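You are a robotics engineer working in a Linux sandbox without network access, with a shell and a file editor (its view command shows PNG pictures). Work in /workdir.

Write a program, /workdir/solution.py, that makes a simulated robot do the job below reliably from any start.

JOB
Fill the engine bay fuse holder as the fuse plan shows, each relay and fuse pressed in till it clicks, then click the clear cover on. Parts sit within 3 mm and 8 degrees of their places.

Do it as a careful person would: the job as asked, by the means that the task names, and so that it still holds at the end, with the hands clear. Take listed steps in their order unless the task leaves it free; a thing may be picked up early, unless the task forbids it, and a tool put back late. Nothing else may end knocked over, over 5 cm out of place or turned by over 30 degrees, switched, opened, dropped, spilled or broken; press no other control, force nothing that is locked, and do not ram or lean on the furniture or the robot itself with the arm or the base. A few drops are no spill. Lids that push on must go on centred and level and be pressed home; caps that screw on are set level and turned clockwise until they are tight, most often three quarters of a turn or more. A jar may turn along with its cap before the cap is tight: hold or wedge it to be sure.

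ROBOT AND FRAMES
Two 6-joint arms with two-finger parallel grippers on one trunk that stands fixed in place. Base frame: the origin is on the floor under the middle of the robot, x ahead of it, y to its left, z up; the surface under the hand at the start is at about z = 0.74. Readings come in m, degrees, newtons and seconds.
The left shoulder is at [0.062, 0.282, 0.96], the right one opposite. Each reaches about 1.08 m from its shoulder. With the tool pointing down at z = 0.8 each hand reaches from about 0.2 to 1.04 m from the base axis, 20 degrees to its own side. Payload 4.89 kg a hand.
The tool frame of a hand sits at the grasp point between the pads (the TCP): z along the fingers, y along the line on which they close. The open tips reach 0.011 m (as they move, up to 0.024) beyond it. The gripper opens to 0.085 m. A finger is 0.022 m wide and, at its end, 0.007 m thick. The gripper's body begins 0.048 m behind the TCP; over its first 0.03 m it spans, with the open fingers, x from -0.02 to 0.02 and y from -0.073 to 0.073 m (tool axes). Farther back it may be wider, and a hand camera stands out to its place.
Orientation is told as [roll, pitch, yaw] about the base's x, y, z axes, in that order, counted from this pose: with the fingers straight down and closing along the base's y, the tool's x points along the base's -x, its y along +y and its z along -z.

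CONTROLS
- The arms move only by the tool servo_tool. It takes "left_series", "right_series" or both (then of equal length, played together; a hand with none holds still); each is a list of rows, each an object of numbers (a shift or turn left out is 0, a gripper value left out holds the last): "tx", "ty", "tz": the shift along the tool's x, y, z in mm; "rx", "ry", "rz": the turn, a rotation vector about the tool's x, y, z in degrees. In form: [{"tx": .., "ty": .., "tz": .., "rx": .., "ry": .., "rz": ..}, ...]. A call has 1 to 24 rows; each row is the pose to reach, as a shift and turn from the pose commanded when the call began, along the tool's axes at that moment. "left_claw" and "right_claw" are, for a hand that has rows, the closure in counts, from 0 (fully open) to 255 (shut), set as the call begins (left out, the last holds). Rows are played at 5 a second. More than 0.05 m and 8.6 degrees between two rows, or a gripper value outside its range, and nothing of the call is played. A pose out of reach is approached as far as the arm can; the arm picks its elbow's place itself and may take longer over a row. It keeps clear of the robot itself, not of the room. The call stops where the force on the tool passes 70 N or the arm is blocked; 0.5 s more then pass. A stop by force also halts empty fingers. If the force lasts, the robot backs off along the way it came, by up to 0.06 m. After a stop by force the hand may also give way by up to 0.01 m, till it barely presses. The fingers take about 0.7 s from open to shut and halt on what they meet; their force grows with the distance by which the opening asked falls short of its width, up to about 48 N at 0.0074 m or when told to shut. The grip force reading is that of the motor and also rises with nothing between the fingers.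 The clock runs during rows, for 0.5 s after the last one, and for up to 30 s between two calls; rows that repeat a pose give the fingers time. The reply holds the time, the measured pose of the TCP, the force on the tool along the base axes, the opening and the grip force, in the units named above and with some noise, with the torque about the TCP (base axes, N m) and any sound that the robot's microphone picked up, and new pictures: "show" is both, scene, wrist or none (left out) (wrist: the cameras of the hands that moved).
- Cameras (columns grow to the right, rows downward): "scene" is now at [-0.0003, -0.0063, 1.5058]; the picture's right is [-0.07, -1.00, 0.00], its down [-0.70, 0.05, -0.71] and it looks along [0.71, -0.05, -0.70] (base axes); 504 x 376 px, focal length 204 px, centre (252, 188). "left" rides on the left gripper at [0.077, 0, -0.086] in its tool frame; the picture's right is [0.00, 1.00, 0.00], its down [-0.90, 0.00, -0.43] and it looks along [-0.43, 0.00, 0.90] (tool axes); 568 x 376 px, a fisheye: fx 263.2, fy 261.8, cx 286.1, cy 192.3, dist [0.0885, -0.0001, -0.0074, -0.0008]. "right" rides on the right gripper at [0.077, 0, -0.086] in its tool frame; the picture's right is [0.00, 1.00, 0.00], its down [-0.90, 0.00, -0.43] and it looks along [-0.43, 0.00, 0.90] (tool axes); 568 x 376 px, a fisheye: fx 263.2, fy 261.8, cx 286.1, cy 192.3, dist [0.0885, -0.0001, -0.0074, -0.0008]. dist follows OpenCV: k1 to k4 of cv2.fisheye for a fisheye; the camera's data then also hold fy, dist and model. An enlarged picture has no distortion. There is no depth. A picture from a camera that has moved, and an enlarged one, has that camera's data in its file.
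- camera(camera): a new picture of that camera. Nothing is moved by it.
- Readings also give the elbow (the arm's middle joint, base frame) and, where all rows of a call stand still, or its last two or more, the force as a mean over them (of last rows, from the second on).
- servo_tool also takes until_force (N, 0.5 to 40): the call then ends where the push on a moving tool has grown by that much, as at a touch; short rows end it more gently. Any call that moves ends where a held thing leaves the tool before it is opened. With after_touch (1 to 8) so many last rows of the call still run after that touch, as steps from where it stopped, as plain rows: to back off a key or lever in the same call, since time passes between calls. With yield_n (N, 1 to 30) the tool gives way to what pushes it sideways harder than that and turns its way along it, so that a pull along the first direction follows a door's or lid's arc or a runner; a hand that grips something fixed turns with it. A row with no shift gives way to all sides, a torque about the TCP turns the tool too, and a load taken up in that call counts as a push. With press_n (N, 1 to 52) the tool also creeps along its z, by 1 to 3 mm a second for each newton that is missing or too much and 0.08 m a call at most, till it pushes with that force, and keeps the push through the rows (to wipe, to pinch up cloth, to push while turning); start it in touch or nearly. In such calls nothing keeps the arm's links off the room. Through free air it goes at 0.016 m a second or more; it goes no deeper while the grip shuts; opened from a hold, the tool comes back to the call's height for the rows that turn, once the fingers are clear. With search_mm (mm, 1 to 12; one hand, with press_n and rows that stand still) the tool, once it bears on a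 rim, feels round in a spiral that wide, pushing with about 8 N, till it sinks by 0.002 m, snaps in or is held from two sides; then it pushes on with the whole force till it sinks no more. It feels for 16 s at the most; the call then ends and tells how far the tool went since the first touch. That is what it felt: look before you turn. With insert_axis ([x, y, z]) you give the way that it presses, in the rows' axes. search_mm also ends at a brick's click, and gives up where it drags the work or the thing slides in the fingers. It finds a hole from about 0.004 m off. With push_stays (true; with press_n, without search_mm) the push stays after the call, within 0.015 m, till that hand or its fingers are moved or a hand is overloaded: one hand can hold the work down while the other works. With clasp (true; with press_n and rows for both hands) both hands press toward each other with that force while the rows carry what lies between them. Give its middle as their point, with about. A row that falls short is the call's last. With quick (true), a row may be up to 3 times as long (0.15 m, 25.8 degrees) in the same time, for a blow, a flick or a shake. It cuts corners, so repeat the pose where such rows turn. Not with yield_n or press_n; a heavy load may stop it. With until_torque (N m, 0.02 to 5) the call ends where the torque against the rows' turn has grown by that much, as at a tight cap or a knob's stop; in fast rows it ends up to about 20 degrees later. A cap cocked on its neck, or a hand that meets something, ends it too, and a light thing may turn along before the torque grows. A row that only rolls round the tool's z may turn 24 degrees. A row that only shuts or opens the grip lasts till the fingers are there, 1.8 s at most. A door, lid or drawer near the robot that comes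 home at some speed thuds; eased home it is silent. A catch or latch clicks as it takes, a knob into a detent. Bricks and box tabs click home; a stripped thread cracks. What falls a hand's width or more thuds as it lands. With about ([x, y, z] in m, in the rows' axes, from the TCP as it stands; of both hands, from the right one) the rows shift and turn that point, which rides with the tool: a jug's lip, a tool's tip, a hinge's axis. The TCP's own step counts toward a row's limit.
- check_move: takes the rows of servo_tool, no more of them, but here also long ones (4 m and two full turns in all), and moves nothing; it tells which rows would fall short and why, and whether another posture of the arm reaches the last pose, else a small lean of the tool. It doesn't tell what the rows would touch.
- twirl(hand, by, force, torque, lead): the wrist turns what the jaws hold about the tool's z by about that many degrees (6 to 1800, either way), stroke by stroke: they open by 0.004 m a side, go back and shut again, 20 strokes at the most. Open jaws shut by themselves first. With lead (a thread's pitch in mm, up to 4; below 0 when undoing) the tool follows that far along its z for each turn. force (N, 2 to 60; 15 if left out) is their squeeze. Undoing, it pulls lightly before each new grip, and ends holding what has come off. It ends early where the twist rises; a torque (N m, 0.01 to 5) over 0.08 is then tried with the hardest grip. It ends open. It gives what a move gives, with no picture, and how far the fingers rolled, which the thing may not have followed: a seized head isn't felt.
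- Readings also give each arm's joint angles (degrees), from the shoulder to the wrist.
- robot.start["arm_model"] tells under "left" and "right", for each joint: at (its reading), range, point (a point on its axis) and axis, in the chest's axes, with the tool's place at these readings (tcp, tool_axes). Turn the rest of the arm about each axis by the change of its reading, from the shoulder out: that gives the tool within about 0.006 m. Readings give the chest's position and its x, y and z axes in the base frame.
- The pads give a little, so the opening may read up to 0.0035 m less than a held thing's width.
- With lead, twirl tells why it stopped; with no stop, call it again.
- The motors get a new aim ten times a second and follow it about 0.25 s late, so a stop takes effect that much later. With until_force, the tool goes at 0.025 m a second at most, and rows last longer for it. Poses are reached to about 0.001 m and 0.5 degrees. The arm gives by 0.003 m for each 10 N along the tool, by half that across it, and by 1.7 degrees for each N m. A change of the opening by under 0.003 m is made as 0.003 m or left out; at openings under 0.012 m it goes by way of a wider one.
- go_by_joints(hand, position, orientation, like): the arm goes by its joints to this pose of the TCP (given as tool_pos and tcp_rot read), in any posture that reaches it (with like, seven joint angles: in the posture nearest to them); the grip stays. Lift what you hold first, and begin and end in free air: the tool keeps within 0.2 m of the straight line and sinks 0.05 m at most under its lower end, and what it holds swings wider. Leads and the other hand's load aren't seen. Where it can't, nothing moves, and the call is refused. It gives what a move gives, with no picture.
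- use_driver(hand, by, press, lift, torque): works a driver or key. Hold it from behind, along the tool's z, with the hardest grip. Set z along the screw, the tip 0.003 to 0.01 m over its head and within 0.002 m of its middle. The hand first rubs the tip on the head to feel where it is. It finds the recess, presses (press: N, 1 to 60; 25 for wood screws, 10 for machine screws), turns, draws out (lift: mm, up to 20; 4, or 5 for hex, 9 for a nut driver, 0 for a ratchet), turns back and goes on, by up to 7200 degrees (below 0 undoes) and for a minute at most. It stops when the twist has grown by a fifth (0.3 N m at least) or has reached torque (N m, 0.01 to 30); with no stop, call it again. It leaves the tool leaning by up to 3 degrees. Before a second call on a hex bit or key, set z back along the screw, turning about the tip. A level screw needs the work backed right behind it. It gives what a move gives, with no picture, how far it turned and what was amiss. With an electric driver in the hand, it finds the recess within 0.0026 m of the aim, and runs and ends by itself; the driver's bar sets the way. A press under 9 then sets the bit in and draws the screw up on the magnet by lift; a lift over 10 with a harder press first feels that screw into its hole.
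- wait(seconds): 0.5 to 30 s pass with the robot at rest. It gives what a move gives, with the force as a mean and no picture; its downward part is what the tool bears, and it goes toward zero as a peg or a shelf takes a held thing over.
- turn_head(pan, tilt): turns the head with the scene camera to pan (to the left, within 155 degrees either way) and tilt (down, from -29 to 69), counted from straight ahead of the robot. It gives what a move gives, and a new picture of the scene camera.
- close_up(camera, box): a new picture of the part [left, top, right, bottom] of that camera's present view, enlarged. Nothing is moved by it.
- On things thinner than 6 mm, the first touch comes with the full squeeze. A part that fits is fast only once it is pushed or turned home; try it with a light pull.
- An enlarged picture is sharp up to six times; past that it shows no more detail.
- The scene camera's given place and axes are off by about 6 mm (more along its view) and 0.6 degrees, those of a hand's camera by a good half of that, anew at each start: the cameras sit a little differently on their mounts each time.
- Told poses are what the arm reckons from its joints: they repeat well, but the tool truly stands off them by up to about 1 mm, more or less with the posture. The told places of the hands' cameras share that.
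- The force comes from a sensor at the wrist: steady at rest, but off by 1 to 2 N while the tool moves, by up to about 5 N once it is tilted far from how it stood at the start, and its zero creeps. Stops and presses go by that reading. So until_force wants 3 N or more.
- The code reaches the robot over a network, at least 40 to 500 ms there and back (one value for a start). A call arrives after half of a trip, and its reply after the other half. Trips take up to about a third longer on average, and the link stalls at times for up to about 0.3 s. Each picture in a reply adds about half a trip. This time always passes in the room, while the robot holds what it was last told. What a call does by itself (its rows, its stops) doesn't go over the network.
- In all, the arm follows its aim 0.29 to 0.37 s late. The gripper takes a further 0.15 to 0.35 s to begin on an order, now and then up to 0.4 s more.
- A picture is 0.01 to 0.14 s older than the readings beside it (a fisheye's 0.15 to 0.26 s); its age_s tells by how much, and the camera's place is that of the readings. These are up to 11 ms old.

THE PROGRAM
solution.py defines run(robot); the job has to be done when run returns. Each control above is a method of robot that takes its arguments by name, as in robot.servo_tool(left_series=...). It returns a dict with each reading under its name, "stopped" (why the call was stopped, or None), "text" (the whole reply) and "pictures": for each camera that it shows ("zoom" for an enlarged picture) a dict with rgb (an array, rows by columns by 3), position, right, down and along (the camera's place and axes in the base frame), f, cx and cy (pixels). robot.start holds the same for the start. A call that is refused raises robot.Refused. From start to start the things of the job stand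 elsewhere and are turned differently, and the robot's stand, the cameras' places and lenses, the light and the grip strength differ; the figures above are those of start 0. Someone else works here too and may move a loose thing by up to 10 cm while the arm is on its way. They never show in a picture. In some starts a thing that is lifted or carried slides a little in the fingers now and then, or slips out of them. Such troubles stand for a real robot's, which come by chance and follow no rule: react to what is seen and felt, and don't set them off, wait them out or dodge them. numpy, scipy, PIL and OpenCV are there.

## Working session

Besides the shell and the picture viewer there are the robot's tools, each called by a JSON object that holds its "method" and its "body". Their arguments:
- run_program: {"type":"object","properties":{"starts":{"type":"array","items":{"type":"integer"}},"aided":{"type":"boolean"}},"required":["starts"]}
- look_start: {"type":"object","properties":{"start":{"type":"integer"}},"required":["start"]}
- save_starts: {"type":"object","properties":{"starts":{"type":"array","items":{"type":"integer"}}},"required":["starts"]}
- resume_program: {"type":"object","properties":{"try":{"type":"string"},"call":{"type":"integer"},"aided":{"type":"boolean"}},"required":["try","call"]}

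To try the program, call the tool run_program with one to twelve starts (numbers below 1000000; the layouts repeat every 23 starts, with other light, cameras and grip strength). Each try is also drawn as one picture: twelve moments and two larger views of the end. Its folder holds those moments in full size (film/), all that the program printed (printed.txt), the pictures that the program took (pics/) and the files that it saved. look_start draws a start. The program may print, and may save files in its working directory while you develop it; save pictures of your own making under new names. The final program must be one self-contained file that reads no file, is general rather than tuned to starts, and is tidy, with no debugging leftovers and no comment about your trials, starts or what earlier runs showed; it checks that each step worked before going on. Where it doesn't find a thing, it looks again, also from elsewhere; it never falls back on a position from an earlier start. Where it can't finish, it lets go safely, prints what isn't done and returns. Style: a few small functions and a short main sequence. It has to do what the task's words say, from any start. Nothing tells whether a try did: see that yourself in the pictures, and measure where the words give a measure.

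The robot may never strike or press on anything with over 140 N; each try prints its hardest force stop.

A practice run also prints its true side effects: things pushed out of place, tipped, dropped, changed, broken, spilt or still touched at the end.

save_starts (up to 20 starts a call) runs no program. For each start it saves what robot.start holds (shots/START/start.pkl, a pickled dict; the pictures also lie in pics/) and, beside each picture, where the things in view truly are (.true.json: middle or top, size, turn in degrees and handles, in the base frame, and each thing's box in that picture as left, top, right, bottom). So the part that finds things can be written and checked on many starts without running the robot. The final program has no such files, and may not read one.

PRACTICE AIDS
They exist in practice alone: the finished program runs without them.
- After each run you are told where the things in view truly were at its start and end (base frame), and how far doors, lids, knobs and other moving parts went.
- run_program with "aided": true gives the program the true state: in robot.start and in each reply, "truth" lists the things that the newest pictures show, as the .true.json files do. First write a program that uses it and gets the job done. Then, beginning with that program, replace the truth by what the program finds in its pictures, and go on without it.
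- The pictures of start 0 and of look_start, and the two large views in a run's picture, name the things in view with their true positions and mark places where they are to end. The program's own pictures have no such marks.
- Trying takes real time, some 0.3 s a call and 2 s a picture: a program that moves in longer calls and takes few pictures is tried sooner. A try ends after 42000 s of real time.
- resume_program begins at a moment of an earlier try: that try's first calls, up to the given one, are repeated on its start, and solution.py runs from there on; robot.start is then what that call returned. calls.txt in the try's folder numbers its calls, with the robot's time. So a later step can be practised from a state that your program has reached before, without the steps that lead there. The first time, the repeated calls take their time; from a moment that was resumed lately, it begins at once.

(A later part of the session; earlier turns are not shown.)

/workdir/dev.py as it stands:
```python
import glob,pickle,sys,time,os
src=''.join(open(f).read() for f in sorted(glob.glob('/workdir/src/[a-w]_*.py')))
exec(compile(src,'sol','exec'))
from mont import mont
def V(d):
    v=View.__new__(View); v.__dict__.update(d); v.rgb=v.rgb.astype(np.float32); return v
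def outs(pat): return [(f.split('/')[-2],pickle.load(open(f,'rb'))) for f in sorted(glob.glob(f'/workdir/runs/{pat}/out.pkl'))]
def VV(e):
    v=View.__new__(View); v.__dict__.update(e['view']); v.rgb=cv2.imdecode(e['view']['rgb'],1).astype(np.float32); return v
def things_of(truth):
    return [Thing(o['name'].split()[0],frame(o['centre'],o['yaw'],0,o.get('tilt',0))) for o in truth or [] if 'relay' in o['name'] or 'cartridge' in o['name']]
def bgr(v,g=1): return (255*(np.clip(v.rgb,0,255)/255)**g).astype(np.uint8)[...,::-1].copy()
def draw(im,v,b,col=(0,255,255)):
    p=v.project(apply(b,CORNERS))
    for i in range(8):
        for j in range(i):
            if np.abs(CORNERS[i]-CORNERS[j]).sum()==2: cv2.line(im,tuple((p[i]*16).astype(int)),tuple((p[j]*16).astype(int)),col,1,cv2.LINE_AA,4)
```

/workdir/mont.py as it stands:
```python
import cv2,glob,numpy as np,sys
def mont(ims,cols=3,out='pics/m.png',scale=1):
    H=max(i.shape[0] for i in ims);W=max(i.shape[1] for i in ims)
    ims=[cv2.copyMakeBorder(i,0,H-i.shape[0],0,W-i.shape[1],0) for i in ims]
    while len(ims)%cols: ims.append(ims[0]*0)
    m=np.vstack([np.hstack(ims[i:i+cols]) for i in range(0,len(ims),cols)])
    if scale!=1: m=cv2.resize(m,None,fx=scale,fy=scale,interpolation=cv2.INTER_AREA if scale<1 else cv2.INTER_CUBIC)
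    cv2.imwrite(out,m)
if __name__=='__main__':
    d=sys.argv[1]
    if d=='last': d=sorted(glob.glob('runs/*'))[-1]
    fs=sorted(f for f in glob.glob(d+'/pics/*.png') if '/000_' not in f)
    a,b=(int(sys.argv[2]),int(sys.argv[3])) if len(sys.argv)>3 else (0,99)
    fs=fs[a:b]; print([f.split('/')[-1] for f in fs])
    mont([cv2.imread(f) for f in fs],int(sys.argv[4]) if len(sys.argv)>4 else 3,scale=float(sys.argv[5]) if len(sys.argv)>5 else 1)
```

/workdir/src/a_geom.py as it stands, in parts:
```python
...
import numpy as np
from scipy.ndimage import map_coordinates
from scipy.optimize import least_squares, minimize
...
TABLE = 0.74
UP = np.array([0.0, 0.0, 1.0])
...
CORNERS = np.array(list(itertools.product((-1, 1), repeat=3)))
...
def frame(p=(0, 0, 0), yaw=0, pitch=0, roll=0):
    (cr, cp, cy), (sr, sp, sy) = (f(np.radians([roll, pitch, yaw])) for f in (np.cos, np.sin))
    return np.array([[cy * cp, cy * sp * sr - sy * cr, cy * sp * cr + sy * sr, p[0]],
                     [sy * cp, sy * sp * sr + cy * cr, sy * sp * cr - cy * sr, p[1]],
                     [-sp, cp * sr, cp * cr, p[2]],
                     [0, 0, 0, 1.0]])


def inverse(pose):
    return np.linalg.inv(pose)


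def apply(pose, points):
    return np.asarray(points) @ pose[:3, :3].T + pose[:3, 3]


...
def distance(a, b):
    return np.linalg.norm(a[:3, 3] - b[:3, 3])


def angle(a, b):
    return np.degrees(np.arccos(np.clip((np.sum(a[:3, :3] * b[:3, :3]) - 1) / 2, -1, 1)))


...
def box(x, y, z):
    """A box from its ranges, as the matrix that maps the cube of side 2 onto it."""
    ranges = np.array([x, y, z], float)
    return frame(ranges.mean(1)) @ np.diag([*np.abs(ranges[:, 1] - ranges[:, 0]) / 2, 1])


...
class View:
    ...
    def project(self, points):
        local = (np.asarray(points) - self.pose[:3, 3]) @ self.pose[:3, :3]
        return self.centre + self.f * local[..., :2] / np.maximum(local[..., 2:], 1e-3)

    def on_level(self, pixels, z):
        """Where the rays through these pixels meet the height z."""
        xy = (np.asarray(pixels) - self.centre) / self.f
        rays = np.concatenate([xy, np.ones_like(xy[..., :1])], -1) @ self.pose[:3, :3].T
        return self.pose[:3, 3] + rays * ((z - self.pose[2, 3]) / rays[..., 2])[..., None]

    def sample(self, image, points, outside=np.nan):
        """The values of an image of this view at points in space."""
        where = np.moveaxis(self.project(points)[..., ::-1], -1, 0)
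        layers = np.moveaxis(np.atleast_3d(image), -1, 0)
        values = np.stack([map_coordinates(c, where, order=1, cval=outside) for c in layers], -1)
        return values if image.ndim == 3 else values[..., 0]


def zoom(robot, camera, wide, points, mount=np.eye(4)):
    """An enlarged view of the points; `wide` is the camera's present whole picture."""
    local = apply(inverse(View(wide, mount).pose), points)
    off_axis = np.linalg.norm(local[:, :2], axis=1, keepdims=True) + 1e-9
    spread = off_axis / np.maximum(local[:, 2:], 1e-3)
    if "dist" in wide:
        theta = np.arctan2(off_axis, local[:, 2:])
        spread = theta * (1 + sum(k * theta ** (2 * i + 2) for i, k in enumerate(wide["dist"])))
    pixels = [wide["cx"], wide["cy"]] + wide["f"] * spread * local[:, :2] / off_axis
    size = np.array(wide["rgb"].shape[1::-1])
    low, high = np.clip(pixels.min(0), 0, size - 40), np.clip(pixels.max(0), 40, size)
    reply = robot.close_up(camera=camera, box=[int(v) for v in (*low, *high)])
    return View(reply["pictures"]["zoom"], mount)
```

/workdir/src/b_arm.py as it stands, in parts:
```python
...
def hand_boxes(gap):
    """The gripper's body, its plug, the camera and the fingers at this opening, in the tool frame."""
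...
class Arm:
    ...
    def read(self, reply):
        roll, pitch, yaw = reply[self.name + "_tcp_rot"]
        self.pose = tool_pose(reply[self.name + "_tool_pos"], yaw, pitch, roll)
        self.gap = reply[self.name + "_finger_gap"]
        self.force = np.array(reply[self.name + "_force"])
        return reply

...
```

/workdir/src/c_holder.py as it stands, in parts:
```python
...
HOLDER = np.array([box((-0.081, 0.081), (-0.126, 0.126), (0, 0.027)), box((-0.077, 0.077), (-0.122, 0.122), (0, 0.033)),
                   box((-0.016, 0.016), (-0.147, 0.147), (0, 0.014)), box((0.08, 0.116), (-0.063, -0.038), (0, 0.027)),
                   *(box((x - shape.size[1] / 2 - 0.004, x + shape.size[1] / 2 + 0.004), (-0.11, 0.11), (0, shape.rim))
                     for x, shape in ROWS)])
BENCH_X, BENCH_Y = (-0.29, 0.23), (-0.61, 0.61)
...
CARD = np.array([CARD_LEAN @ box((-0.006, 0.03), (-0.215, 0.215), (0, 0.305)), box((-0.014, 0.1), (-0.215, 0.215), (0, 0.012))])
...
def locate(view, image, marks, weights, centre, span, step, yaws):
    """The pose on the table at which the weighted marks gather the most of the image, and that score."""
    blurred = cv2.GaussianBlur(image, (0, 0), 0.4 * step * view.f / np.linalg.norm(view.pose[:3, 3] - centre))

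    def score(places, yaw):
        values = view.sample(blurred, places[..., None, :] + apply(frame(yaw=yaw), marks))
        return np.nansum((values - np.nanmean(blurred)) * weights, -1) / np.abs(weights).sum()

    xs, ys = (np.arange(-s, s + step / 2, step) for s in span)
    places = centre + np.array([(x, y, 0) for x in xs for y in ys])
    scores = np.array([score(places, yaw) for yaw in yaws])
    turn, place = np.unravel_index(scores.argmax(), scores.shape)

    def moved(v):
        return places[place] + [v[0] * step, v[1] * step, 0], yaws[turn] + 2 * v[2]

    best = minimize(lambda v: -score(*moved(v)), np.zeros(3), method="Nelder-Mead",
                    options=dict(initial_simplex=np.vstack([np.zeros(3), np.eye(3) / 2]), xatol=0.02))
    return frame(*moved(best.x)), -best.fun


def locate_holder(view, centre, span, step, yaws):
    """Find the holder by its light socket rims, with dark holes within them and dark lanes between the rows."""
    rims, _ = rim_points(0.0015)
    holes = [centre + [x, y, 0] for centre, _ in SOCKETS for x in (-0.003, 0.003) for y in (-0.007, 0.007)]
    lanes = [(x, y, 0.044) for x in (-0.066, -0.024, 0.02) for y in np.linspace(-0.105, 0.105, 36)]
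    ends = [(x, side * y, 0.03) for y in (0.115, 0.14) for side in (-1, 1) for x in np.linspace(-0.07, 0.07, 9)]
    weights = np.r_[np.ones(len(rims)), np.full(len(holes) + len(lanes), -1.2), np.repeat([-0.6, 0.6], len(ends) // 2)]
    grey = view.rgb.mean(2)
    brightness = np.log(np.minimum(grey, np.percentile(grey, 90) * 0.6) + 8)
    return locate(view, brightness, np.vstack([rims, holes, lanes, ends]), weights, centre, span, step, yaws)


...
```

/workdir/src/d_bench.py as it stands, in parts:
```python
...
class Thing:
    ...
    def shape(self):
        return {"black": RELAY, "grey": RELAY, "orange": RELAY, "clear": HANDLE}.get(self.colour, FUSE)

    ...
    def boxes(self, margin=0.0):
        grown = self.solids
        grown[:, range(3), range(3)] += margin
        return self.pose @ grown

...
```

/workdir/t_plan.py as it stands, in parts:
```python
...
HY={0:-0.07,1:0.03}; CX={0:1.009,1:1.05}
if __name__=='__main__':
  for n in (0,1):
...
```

View /workdir/pics/m.png

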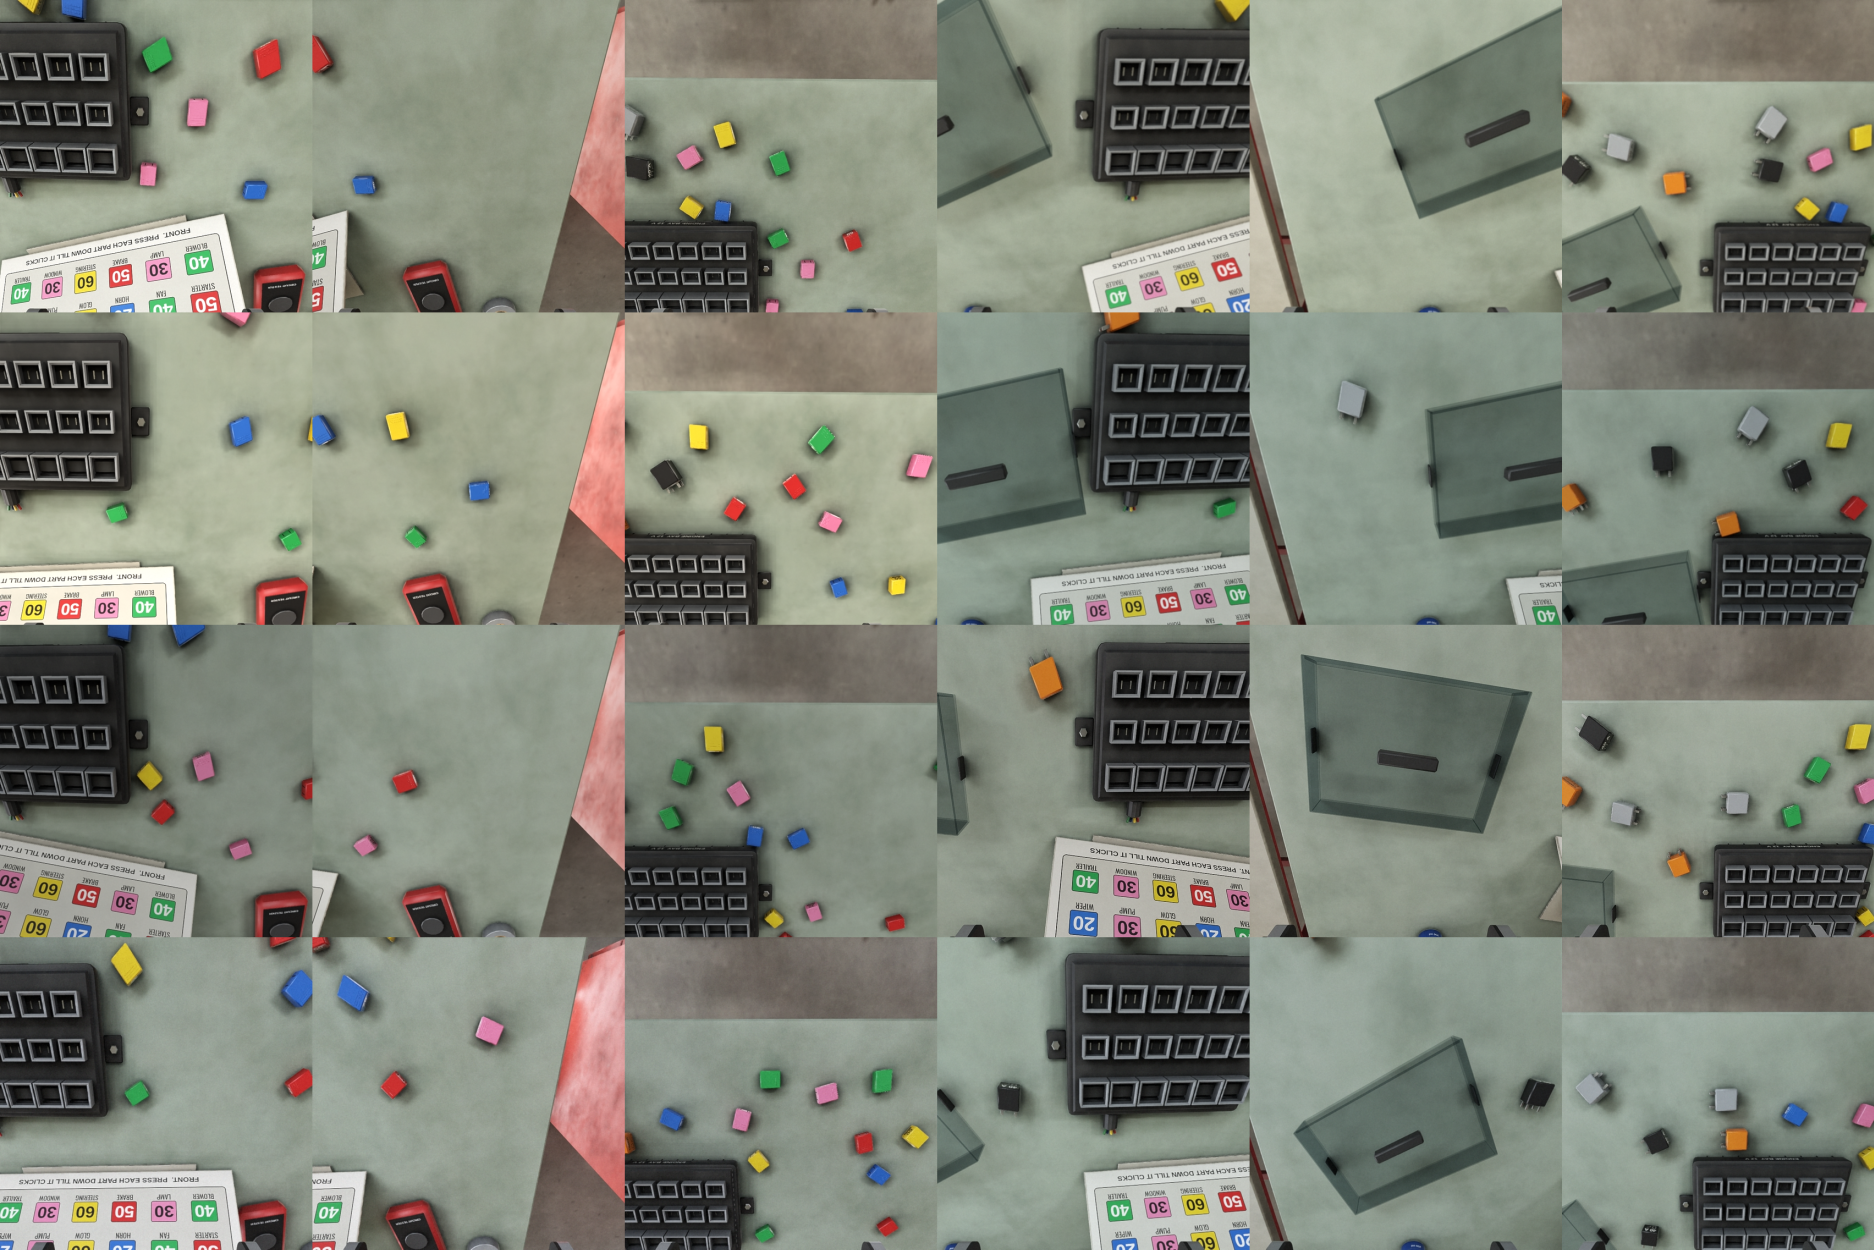

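```bash
cd /workdir && cat > src/e_see.py <<'E'


# ---------------------------------------------------------------- finding the loose things

HUES = {"red": (1.36, 0.06), "orange": (0.52, -0.95), "yellow": (0.16, -1.21),
        "green": (-0.97, -0.55), "blue": (-0.6, 0.67), "pink": (0.56, 0.34)}
DIRECTIONS = np.array([(np.cos(a), np.sin(a)) for a in np.arange(48) * np.pi / 24])
ATTITUDES = (frame(roll=90), frame(), frame(pitch=90), frame(roll=180))
ROUNDING = 0.0025


def tones(rgb):
    """Red over green, blue over green and brightness, all as logarithms."""
    log = np.log(rgb + 8)
    return np.stack([log[..., 0] - log[..., 1], log[..., 2] - log[..., 1], log.mean(-1)], -1)


def against_table(view, table):
    """The picture's tones less those of the bare table, which is fitted as a smooth background."""
    tone = tones(cv2.GaussianBlur(view.rgb, (0, 0), 1.0))
    v, u = np.indices(table.shape) / len(table) - 0.5
    terms = np.stack([u * 0 + 1, u, v, u * u, u * v, v * v], -1)
    samples, basis = tone[::5, ::5][table[::5, ::5]], terms[::5, ::5][table[::5, ::5]]
    fitted = np.zeros((6, 3))
    fitted[0] = np.median(samples[samples[:, 2] >= np.median(samples[:, 2])], 0)
    for limit in (1.5, 1, 1):
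        bare = np.all(np.abs(samples - basis @ fitted) <= limit * np.array([0.04, 0.04, 0.18]), 1)
        damping = np.diag([0, 1, 1, 3, 3, 3]) * 0.002 * bare.sum()
        fitted = np.linalg.lstsq(basis[bare].T @ basis[bare] + damping, basis[bare].T @ samples[bare], rcond=None)[0]
    return tone - terms @ fitted


def colour_masks(tone):
    chroma, brightness = tone[..., :2], tone[..., 2]
    hues = np.array(list(HUES.values()))
    strength = np.linalg.norm(hues, axis=1)
    along = chroma @ (hues.T / strength)
    masks = {name: (along.argmax(-1) == i) & (along[..., i] > 0.42 * strength[i]) for i, name in enumerate(HUES)}
    dull = np.linalg.norm(chroma - [0.04, 0.08], axis=-1) < 0.16
    masks["black"] = dull & (brightness < -0.75 - 3 * np.maximum(0, 0.08 - chroma.sum(-1)))
    masks["grey"] = dull & (brightness > -0.6) & (chroma @ [0.3, 1] > 0.055)
    return masks


def outlines(view, mask, hidden):
    """For each patch of the mask: its middle, its reach in each direction, and where it may go on out of sight."""
    scale = view.f / np.linalg.norm(view.on_level(view.centre, TABLE + 0.02) - view.pose[:3, 3])
    disc = cv2.getStructuringElement(cv2.MORPH_ELLIPSE, (2 * round(ROUNDING * scale) + 1,) * 2)
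    solid = binary_fill_holes(cv2.morphologyEx((mask & ~hidden).astype(np.uint8), cv2.MORPH_CLOSE, disc[::2, ::2]))
    solid = cv2.morphologyEx(solid.astype(np.uint8), cv2.MORPH_OPEN, disc)
    near_hidden = cv2.dilate(hidden.astype(np.uint8), disc, borderValue=1)
    for contour in cv2.findContours(solid, cv2.RETR_EXTERNAL, cv2.CHAIN_APPROX_NONE)[0]:
        if 1.2e-4 < cv2.contourArea(contour) / scale ** 2 < 3e-3:
            reach = contour[:, 0] @ DIRECTIONS.T
            x, y = contour[reach.argmax(0), 0].T
            yield contour[:, 0].mean(0), reach.max(0) + 0.4, near_hidden[y, x] > 0


def body(shape, inset=0.0):
    x, y, z = np.array(shape.size) / 2 - inset
    return box((-x, x), (-y, y), (shape.pins - z, z))


def fit_outline(view, outline, start, shape):
    """Slide and turn a pose on the table till its body has this outline; gives the pose and the misfit."""
    _, reach, open_ended = outline
    corners = apply(start @ body(shape, 0.0015), CORNERS) - start[:3, 3]
    scale = view.f / apply(inverse(view.pose), start[:3, 3])[2] / 1000

    def misfit(v):
        pixels = view.project(apply(frame(start[:3, 3] + [v[0] / 1000, v[1] / 1000, 0], 3 * v[2]), corners))
        excess = ((pixels @ DIRECTIONS.T).max(0) - reach) / scale + 1.3
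        return np.where(open_ended & (excess > 0), 0.1 * excess, excess)

    v = least_squares(misfit, np.zeros(3), loss="soft_l1", f_scale=0.3, ftol=1e-3).x
    pose = frame(yaw=3 * v[2]) @ start
    pose[:3, 3] = start[:3, 3] + [v[0] / 1000, v[1] / 1000, 0]
    return pose, np.abs(misfit(v)).mean() / 1000
E
python - <<'E'
s=open('/workdir/src/a_geom.py').read()
s=s.replace("from scipy.ndimage import map_coordinates","from scipy.ndimage import binary_fill_holes, map_coordinates")
s=s.replace('''    def sample(self, image''','''    def covered(self, boxes):
        """The pixels that show any of these boxes."""
        mask = np.zeros(self.rgb.shape[:2], np.uint8)
        for solid in boxes:
            cv2.fillConvexPoly(mask, cv2.convexHull(self.project(apply(solid, CORNERS)).round().astype(np.int32)), 1)
        return mask > 0

    def sample(self, image''')
open('/workdir/src/a_geom.py','w').write(s)
E
cat > t_fit.py <<'E'
from dev import *
import collections
R=collections.defaultdict(list); bad=[]
def bench_of(L):
    H=[e for e in L if e['tag']=='bench']
    return (H[0]['holder'],H[0]['card']) if H else (frame((0.864,-0.0704,TABLE)),frame((1.009,0.018,TABLE),2.6))
def hidden_of(v,e,H,C):
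    hid=v.covered([*(H@HOLDER),*(C@CARD),*(e['tool']@hand_boxes(round(e['gap'],3))[4:])])
    return hid|~v.covered([H@box(BENCH_X,BENCH_Y,(0,0))]) if False else hid|~ontable(v,H)
def ontable(v,H):
    pix=np.moveaxis(np.indices(v.rgb.shape[:2])[::-1],0,-1)
    w=apply(inverse(H),v.on_level(pix,TABLE))
    return (w[...,0]>BENCH_X[0]+0.004)&(w[...,0]<BENCH_X[1]+0.03)&(np.abs(w[...,1])<BENCH_Y[1])
if __name__=='__main__':
  for n,L in outs('01[25]*'):
    H,C=bench_of(L)
    for e in L:
        if e['tag']!=sys.argv[1]: continue
        v=VV(e); hid=hidden_of(v,e,H,C)
        M=colour_masks(against_table(v,~hid))
        T=[t for t in things_of(e['truth']) if 0.7<t.pose[2,3]<0.77]
        if e['tag']=='inspect': T=[t for t in T if t.colour==e['colour'] and distance(t.pose,e['pose'])<0.01]
        O={c:list(outlines(v,M[c],hid)) for c in {t.colour for t in T}}
        for t in T:
            c=v.project(t.pose[:3,3])
            if c.min()<30 or c.max()>538 or hid[int(c[1]),int(c[0])]: continue
            os_=O[t.colour]; o=min(os_,key=lambda o:np.linalg.norm(o[0]-c)) if os_ else None
            err=None
            if o and np.linalg.norm(o[0]-c)<60:
                p,m=fit_outline(v,o,t.pose,t.shape)
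                err=(*(1000*(inverse(t.pose)@p)[:3,3]),angle(p,t.pose),m*1000)
                R[t.colour,'up' if t.pose[2,2]>.5 else 'lie'].append(err)
            if err is None or np.linalg.norm(err[:3])>float(sys.argv[2]) or err[4]>0.6:
                im=bgr(v); draw(im,v,t.pose@body(t.shape))
                cv2.drawContours(im,cv2.findContours((M[t.colour]&~hid).astype(np.uint8),1,1)[0],-1,(255,0,255),1)
                cv2.drawContours(im,cv2.findContours((hid).astype(np.uint8),1,1)[0],-1,(255,0,0),1)
                r=60 if e['tag']=='survey' else 200
                im=cv2.resize(cv2.getRectSubPix(im,(2*r,2*r),tuple(c)),(300,300))
                cv2.putText(im,n[-1]+' '+(str(np.round(err,1)) if err else 'miss'),(2,14),0,0.45,(255,255,255)); bad.append(im)
  np.set_printoptions(precision=2,suppress=True)
  for k,a in sorted(R.items()): a=np.array(a); print(k,len(a),'mean',a.mean(0),'sd',a.std(0),'max',np.abs(a).max(0))
  print(len(bad)); bad and mont(bad[:24],6)
E
python t_fit.py inspect 1.2
```

```text
('black', 'lie') 12 mean [-0.23  0.   -0.62  1.32  1.58] sd [0.43 0.   0.68 1.46 1.74] max [1.1  0.   1.74 4.93 7.07]
('black', 'up') 2 mean [-0.37 -0.44  0.    1.01  0.37] sd [0.21 0.2  0.   0.14 0.05] max [0.58 0.64 0.   1.16 0.42]
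('blue', 'lie') 6 mean [-0.15  0.    0.54  0.37  0.33] sd [0.43 0.   0.99 0.34 0.13] max [0.87 0.   2.18 0.91 0.61]
('blue', 'up') 2 mean [-0.89 -0.46  0.    0.6   0.38] sd [0.03 0.39 0.   0.15 0.01] max [0.92 0.84 0.   0.74 0.39]
('green', 'lie') 10 mean [-0.    0.   -0.57  0.18  0.74] sd [0.53 0.   1.22 0.18 0.73] max [0.79 0.   2.42 0.56 2.87]
('green', 'up') 2 mean [ 0.26 -0.29  0.    0.81  0.36] sd [1.13 0.21 0.   0.65 0.  ] max [1.38 0.5  0.   1.46 0.36]
('grey', 'lie') 13 mean [ 0.16  0.   -0.65  0.63  0.83] sd [0.64 0.   2.42 0.37 0.71] max [1.26 0.   6.42 1.35 2.37]
('grey', 'up') 2 mean [ 0.07 -0.6   0.    0.26  0.57] sd [0.73 0.07 0.   0.18 0.25] max [0.8  0.67 0.   0.44 0.82]
('orange', 'lie') 4 mean [-0.21  0.   -0.84  0.46  0.55] sd [0.22 0.   0.38 0.18 0.18] max [0.44 0.   1.45 0.66 0.7 ]
('orange', 'up') 2 mean [ 0.3  -0.44  0.    0.03  0.43] sd [0.04 0.01 0.   0.01 0.05] max [0.34 0.45 0.   0.03 0.48]
('pink', 'lie') 8 mean [-0.17  0.    0.12  0.6   0.24] sd [0.22 0.   1.07 0.27 0.03] max [0.56 0.   1.87 1.11 0.31]
('pink', 'up') 2 mean [-0.38 -0.25  0.    0.07  0.23] sd [0.32 0.3  0.   0.01 0.02] max [0.69 0.55 0.   0.07 0.25]
('red', 'lie') 8 mean [-0.08  0.   -0.64  0.41  0.53] sd [0.47 0.   0.92 0.39 0.24] max [1.01 0.   1.4  1.13 0.84]
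('red', 'up') 2 mean [ 1.05 -0.27  0.    0.22  0.32] sd [0.2  0.29 0.   0.11 0.01] max [1.25 0.57 0.   0.32 0.33]
('yellow', 'lie') 10 mean [-0.07  0.   -0.16  0.21  0.4 ] sd [0.56 0.   0.91 0.18 0.21] max [0.89 0.   2.34 0.55 0.91]
('yellow', 'up') 2 mean [-0.31 -0.37  0.    0.54  0.39] sd [0.02 0.5  0.   0.54 0.02] max [0.33 0.87 0.   1.07 0.41]
44
```

View /workdir/pics/m.png

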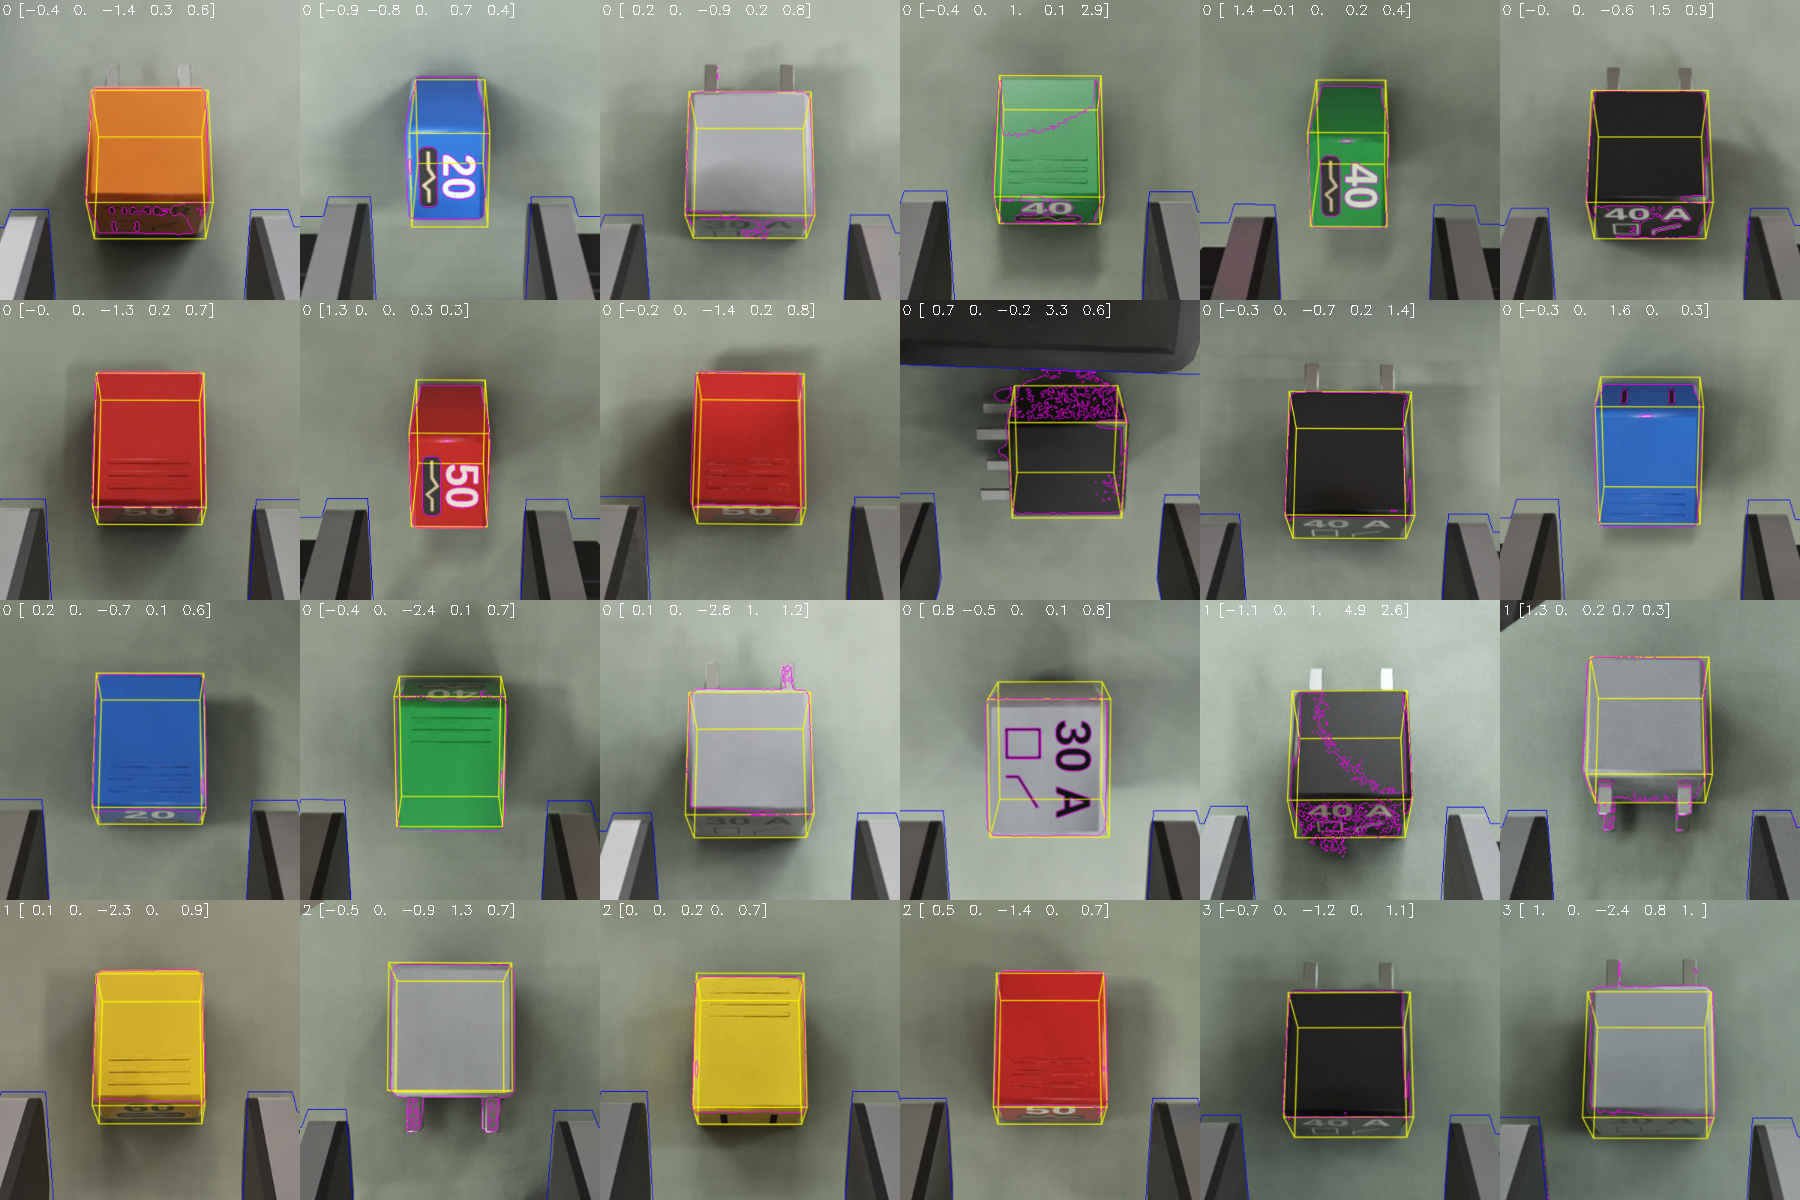

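```bash
cd /workdir && python - <<'E'
s=open('src/a_geom.py').read()
old=s[s.index("    def sample(self, image"):s.index("def zoom(")]
new='''    def sample(self, image, points):
        """The values of an image of this view at points in space."""
        return sample(image, self.project(points))

    def scale(self, point):
        """Pixels per metre at this point."""
        return self.f / ((point - self.pose[:3, 3]) @ self.pose[:3, 2])


def sample(image, pixels):
    where = pixels.reshape(-1, pixels.shape[-2], 2).astype(np.float32)
    values = cv2.remap(image.astype(np.float32, copy=False), where, None, cv2.INTER_LINEAR, borderValue=(np.nan,) * 4)
    return values.reshape(pixels.shape[:-1] + image.shape[2:])


def search(score, centre, span, step, yaws):
    """The place near `centre` and the yaw with the best score(places, yaw), as a pose, and that score."""
    xs, ys = (np.arange(-s, s + step / 2, step) for s in span)
    places = centre + np.array([(x, y, 0) for x in xs for y in ys])
    scores = np.array([score(places, yaw) for yaw in yaws])
    turn, place = np.unravel_index(scores.argmax(), scores.shape)

    def moved(v):
        return places[place] + [v[0] * step, v[1] * step, 0], yaws[turn] + (yaws[1] - yaws[0]) * v[2]

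    best = minimize(lambda v: -score(*moved(v)), np.zeros(3), method="Nelder-Mead",
                    options=dict(initial_simplex=np.vstack([np.zeros(3), np.eye(3) / 2]), xatol=0.03, fatol=1))
    return frame(*moved(best.x)), -best.fun


'''
s=s.replace(old,new).replace("import binary_fill_holes, map_coordinates","import binary_fill_holes")
open('src/a_geom.py','w').write(s)
s=open('src/c_holder.py').read()
old=s[s.index("    xs, ys = (np.arange(-s"):s.index("def locate_holder")]
s=s.replace(old,"    return search(score, centre, span, step, yaws)\n\n\n")
open('src/c_holder.py','w').write(s)
s=open('src/e_see.py').read()
s=s[:s.index("def outlines(")]
s=s.replace("DIRECTIONS = np.array([(np.cos(a), np.sin(a)) for a in np.arange(48) * np.pi / 24])\n","").replace("ROUNDING = 0.0025\n","")
s=s.replace("0.42 * strength","0.33 * strength").replace("-0.75 - 3 * np.maximum(0, 0.08 - chroma.sum(-1))","-0.6 - 4 * np.maximum(0, 0.08 - chroma.sum(-1))")
s+='''def patches(view, mask):
    """The middle and the filled mask of each patch that is about as large as a part."""
    scale = view.scale(view.on_level(view.centre, TABLE + 0.02))
    disc = cv2.getStructuringElement(cv2.MORPH_ELLIPSE, (2 * round(0.003 * scale) + 1,) * 2)
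    solid = binary_fill_holes(cv2.morphologyEx(mask.astype(np.uint8), cv2.MORPH_CLOSE, disc[::2, ::2]))
    count, labels, stats, middles = cv2.connectedComponentsWithStats(cv2.morphologyEx(solid.astype(np.uint8), cv2.MORPH_OPEN, disc))
    return [(middles[i], (labels == i).astype(np.float32)) for i in range(1, count) if 1.5e-4 < stats[i, 4] / scale ** 2 < 3e-3]


def body(shape, inset=0.0):
    x, y, z = np.array(shape.size) / 2 - inset
    return box((-x, x), (-y, y), (shape.pins - z, z))


def visible_edges(view, solid):
    """Points along the box's edges that face the camera, their outward normals in the picture,
    their weights, and whether they lie on its silhouette."""
    eye = apply(inverse(solid), view.pose[:3, 3])
    faces = (EDGES[:, 0] + EDGES[:, -1]) / 2 * eye > 1
    points = apply(solid, EDGES[faces.any(1)])
    pixels = view.project(points)
    normals = (pixels[:, -1] - pixels[:, 0]) @ [[0, 1], [-1, 0]]
    length = np.linalg.norm(normals, axis=1) + 1e-6
    normals *= (np.sign(np.sum(normals * (pixels[:, 0] - view.project(solid[:3, 3])), 1)) / length)[:, None]
    on_top = points[..., 2].min(1) > solid[2, 3]
    return points, normals[:, None], length * np.where(on_top, 1, 0.5), faces[faces.any(1)].sum(1) == 1


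def match(view, tone, patch, solid, span, step, yaws):
    """Slide and turn a box till its edges lie on steps of tone and it holds the patch; gives the pose and its score."""
    scale, centre = view.scale(solid[:3, 3]), solid[:3, 3]
    tone = cv2.GaussianBlur(tone * [2.5, 2.5, 1], (0, 0), 0.3 * step * scale).astype(np.float32)
    across = max(0.7 * step * scale, 1.0)

    def score(places, yaw):
        turned = frame(centre, yaw) @ frame(-centre) @ solid
        points, normals, weights, rim = visible_edges(view, turned)
        pixels = view.project(points + (places - centre)[..., None, None, :])
        steps = np.nan_to_num(sample(tone, pixels + across * normals) - sample(tone, pixels - across * normals))
        contrast = np.linalg.norm(steps.mean(-2), axis=-1)
        inside, outside = (np.nan_to_num(sample(patch, pixels + side * scale * normals)).mean(-1) for side in (-0.003, 0.003))
        return (contrast / (contrast + 0.2) + rim * (0.3 * inside - 0.6 * outside)) @ weights / weights.sum()

    pose, best = search(score, centre, (span, span), step, yaws)
    return pose @ frame(-centre), best
'''
s=s.replace("ATTITUDES =","EDGES = np.array([[np.roll((t, a, b), axis) for t in np.linspace(-0.75, 0.75, 7)]\n                  for axis in range(3) for a in (-1, 1) for b in (-1, 1)])\nATTITUDES =")
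open('src/e_see.py','w').write(s)
s=open('t_fit.py').read()
s=s.replace("M=colour_masks(against_table(v,~hid))","tone=against_table(v,~hid); M=colour_masks(tone); tone[hid]=np.nan")
s=s.replace("list(outlines(v,M[c],hid))","patches(v,M[c]&~hid)")
s=s.replace("                p,m=fit_outline(v,o,t.pose,t.shape)\n","""                b=t.pose@body(t.shape,0.0003); p=t.pose.copy(); p[:3,3]+=v.on_level(o[0],b[2,3])-b[:3,3]
                p=frame(p[:3,3],7)@frame(-p[:3,3])@p
                d,m0=match(v,tone,o[1],p@body(t.shape,0.0003),0.0075,0.0015,np.arange(-40,41,10)); p=d@p
                d,m=match(v,tone,o[1],p@body(t.shape,0.0003),0.0015,0.00075,(-3,0,3)); p=d@p; m/=1000
""").replace("or err[4]>0.6","or err[3]>4").replace("            if err is None or","            if err is None or").replace("draw(im,v,t.pose@body(t.shape))","draw(im,v,(p if err else t.pose)@body(t.shape))")
open('t_fit.py','w').write(s)
E
time python t_fit.py inspect 1.3
```

```text
('black', 'lie') 12 mean [-0.17  0.   -0.55  1.31  0.89] sd [0.35 0.   0.47 0.74 0.06] max [0.87 0.   1.31 2.72 0.95]
('black', 'up') 2 mean [-0.18 -0.17  0.    1.62  1.03] sd [0.15 0.38 0.   1.38 0.01] max [0.33 0.55 0.   3.   1.04]
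('blue', 'lie') 6 mean [-0.21  0.    0.7   0.64  1.08] sd [0.5  0.   0.67 0.38 0.01] max [1.05 0.   1.69 1.25 1.1 ]
('blue', 'up') 2 mean [-1.06  0.23  0.    0.11  1.08] sd [0.04 0.36 0.   0.03 0.  ] max [1.11 0.59 0.   0.14 1.08]
('green', 'lie') 10 mean [ 0.04  0.   -0.21  0.13  1.08] sd [0.54 0.   0.49 0.13 0.09] max [0.85 0.   1.06 0.35 1.14]
('green', 'up') 2 mean [-0.1  -0.18  0.    0.76  1.12] sd [1.14 0.24 0.   0.02 0.01] max [1.23 0.43 0.   0.78 1.13]
('grey', 'lie') 13 mean [ 0.09  0.   -0.62  0.73  0.77] sd [0.6  0.   0.67 0.77 0.04] max [1.14 0.   1.84 2.55 0.85]
('grey', 'up') 2 mean [-0.44 -0.55  0.    0.05  0.78] sd [0.87 0.07 0.   0.04 0.04] max [1.32 0.62 0.   0.1  0.82]
('orange', 'lie') 4 mean [-0.51  0.   -0.66  1.35  1.07] sd [0.6  0.   0.09 0.61 0.01] max [1.44 0.   0.74 2.25 1.08]
('orange', 'up') 2 mean [-0.15 -0.54  0.    0.5   1.1 ] sd [0.51 0.22 0.   0.08 0.02] max [0.67 0.76 0.   0.58 1.11]
('pink', 'lie') 8 mean [-0.22  0.    0.34  0.89  1.02] sd [0.19 0.   0.91 0.77 0.04] max [0.46 0.   1.34 2.5  1.06]
('pink', 'up') 2 mean [-0.7  -0.17  0.    0.43  1.03] sd [0.34 0.25 0.   0.4  0.  ] max [1.04 0.41 0.   0.83 1.03]
('red', 'lie') 8 mean [-0.14  0.   -0.2   0.55  1.13] sd [0.44 0.   0.4  0.28 0.01] max [1.01 0.   0.87 0.9  1.15]
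('red', 'up') 2 mean [ 0.78 -0.24  0.    0.9   1.13] sd [0.18 0.3  0.   0.01 0.  ] max [0.96 0.53 0.   0.91 1.13]
('yellow', 'lie') 10 mean [-0.13  0.    0.06  0.74  1.11] sd [0.56 0.   0.91 0.84 0.02] max [0.97 0.   1.8  2.88 1.13]
('yellow', 'up') 2 mean [-0.63 -0.32  0.    0.77  1.13] sd [0.05 0.57 0.   0.44 0.01] max [0.68 0.89 0.   1.21 1.14]
15
real	0m11.570s
user	0m11.567s
sys	0m0.191s
```

View /workdir/pics/m.png

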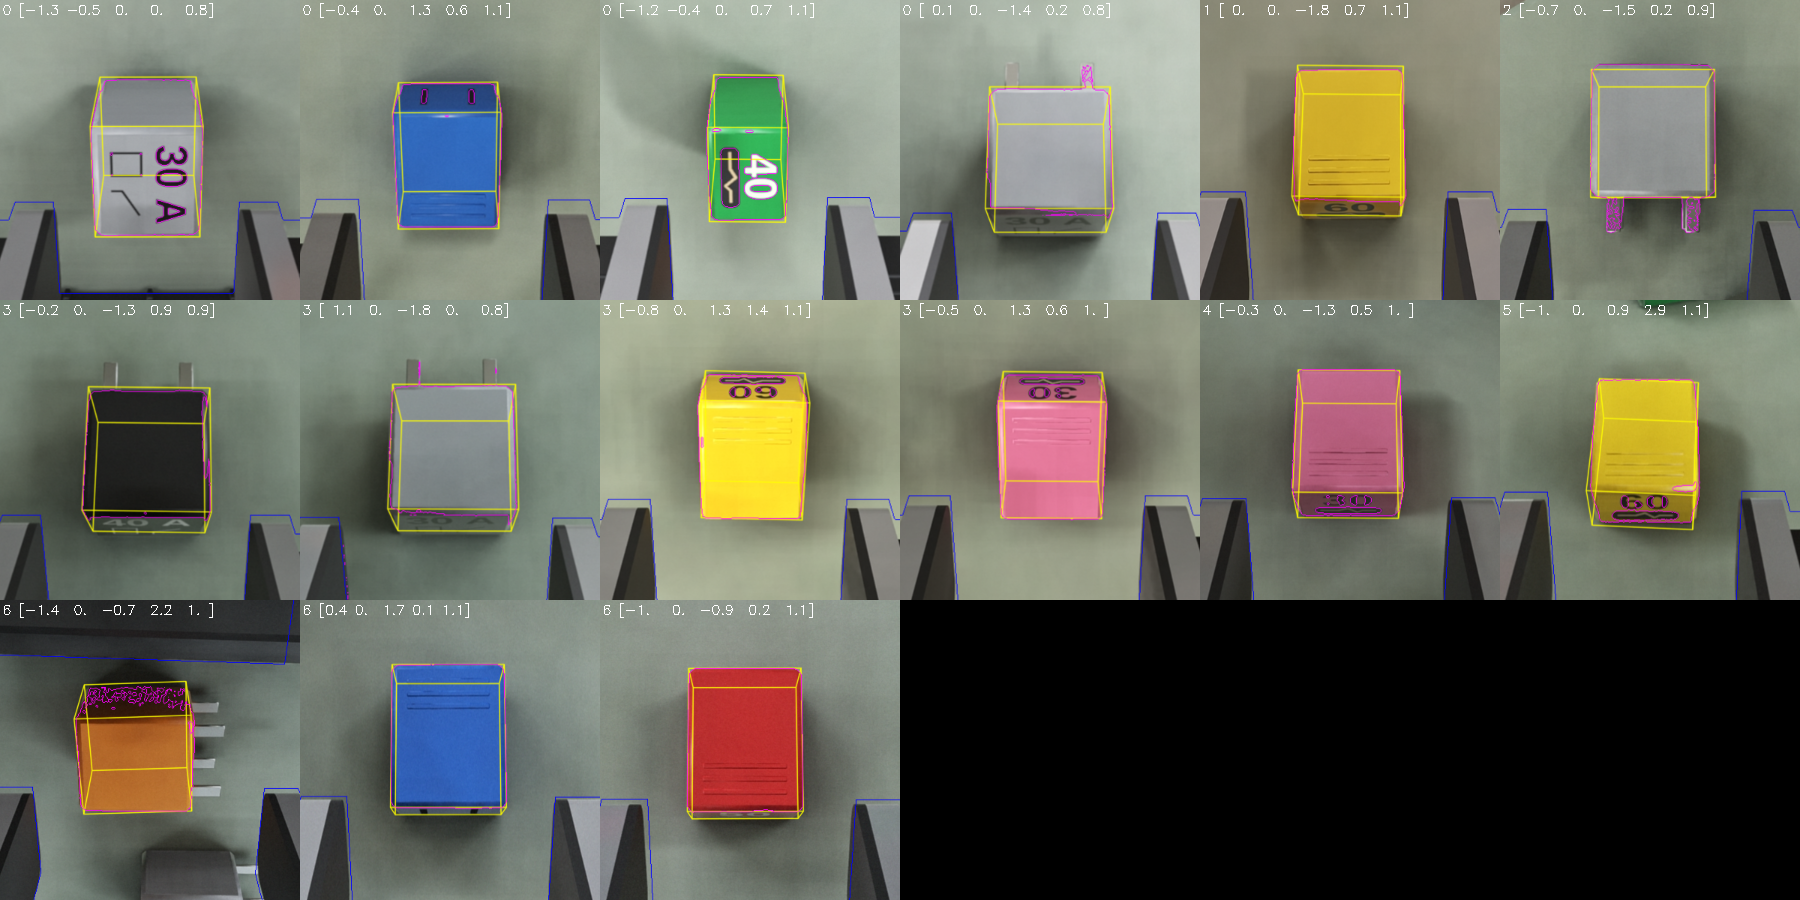

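```bash
cd /workdir && cat > t_bias.py <<'E'
from t_fit import *
np.set_printoptions(precision=2,suppress=True,linewidth=150)
D=[];MM=[]
for n,L in outs('01[25]*'):
    H,C=bench_of(L)
    for e in L:
        if e['tag']=='bench':
            for a,(m,h) in e['arms'].items(): MM.append([*m[:3,3]*1000,*Rotation.from_matrix(m[:3,:3]).as_rotvec(degrees=True)])
        if e['tag']!='inspect': continue
        v=VV(e); hid=hidden_of(v,e,H,C)
        tone=against_table(v,~hid); M=colour_masks(tone); tone[hid]=np.nan
        for t in things_of(e['truth']):
            if t.colour==e['colour'] and distance(t.pose,e['pose'])<0.01:
                c=v.project(t.pose[:3,3]); o=min(patches(v,M[t.colour]&~hid),key=lambda o:np.linalg.norm(o[0]-c))
                row=[]
                for inset in (0.0003,0.0006,0.0009):
                    d,m=match(v,tone,o[1],t.pose@body(t.shape,inset),0.0015,0.00075,(-3,0,3)); p=d@t.pose
                    err=(p[:3,3]-t.pose[:3,3])*1000
                    y=e['tool'][:3,1]; x=np.cross(y,-UP)
                    row+=[err@x,err@y,angle(p,t.pose),m]
                s=t.pose[:3,3]-v.pose[:3,3]
                D.append([int(n[-1]),e['arm']=='left',t.pose[2,2],np.degrees(np.arctan2(-s@x,-s[2])),*row])
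D=np.array(D,float); MM=np.array(MM)
print('mount',MM.mean(0),MM.std(0))
for name,k in (('up',D[:,2]>.5),('lie view>10',(D[:,2]<.5)&(D[:,3]>10)),('lie view<10',(D[:,2]<.5)&(D[:,3]<10))):
    print(name,k.sum(),D[k,3:].mean(0),'\n   sd',D[k,3:].std(0))
for s in range(7):
  for a in (0,1):
    k=(D[:,0]==s)&(D[:,1]==a)
    print(s,a,k.sum(),D[k][:,8:10].mean(0),D[k][:,8:10].std(0))
E
python t_bias.py
```

```text
mount [ 0.77  0.27  0.69  0.01  0.04 -0.03] [1.83 2.46 3.42 0.21 0.31 0.08]
up 16 [23.02  0.31 -0.28  0.83  1.05  0.4  -0.12  1.39  1.03  0.36  0.28  2.05  0.99] 
   sd [7.86 0.76 0.37 0.78 0.11 0.78 0.75 1.31 0.12 0.76 0.91 1.47 0.12]
lie view>10 15 [27.67  0.1   0.06  1.22  1.01 -0.43  0.16  1.65  0.98 -0.62  0.27  2.76  0.92] 
   sd [3.09 0.9  0.59 0.93 0.11 0.86 0.58 1.29 0.11 0.88 0.65 2.24 0.12]
lie view<10 56 [-18.2    0.29  -0.16   0.66   0.99   0.5   -0.27   1.66   0.95   0.76  -0.23   2.72   0.9 ] 
   sd [8.   0.75 0.47 0.64 0.14 0.79 0.59 1.23 0.14 0.8  0.72 2.16 0.14]
0 0 23 [ 0.67 -0.29] [0.58 0.62]
0 1 15 [-0.31 -0.03] [0.71 0.55]
1 0 3 [-0.03 -0.72] [0.61 0.41]
1 1 6 [ 0.37 -0.34] [0.98 0.39]
2 0 2 [0.6  0.63] [0.08 0.57]
2 1 6 [-0.26 -0.28] [1.07 0.41]
3 0 2 [1.57 0.05] [0.42 1.04]
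3 1 6 [ 0.18 -0.03] [0.63 0.93]
4 0 6 [0.4  0.09] [0.62 0.47]
4 1 3 [ 0.24 -0.35] [1.48 0.3 ]
5 0 3 [ 0.26 -0.53] [0.36 0.38]
5 1 4 [0.18 0.2 ] [0.75 0.66]
6 0 4 [ 0.72 -0.39] [0.63 0.75]
6 1 4 [ 0.95 -0.01] [1.02 0.51]
```

```bash
cd /workdir && sed -i 's/0\.0003)/0.0002)/g' t_fit.py && cat > t_face.py <<'E'
from t_fit import *
ims=[]
for n,L in outs('01[25]*'):
    H,C=bench_of(L)
    for e in L:
        if e['tag']!='inspect': continue
        v=VV(e); hid=hidden_of(v,e,H,C)
        tone=against_table(v,~hid); M=colour_masks(tone); tone[hid]=np.nan
        for t in things_of(e['truth']):
            if t.colour==e['colour'] and distance(t.pose,e['pose'])<0.01:
                c=v.project(t.pose[:3,3]); o=min(patches(v,M[t.colour]&~hid),key=lambda o:np.linalg.norm(o[0]-c))
                d,m=match(v,tone,o[1],t.pose@body(t.shape,0.0002),0.0015,0.00075,(-3,0,3)); p=d@t.pose
                w,th,l=t.shape.size
                for z,s in ((l/2,1),(-l/2+t.shape.pins,-1)):
                    eye=apply(inverse(p),v.pose[:3,3])-[0,0,z]; f=s*eye[2]/np.linalg.norm(eye)
                    if f>0.03:
                        U,W=np.meshgrid(np.linspace(-.015,.015,150),np.linspace(.013,-.013,130))
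                        im=np.nan_to_num(v.sample(v.rgb,apply(p,np.stack([U,W,U*0+z],-1)))).astype(np.uint8)[...,::-1].copy()
                        cv2.putText(im,f'{f:.2f}',(2,10),0,0.4,(255,255,255)); ims.append(im)
mont(ims,12)
E
python t_face.py
```

```text
(no output)
```

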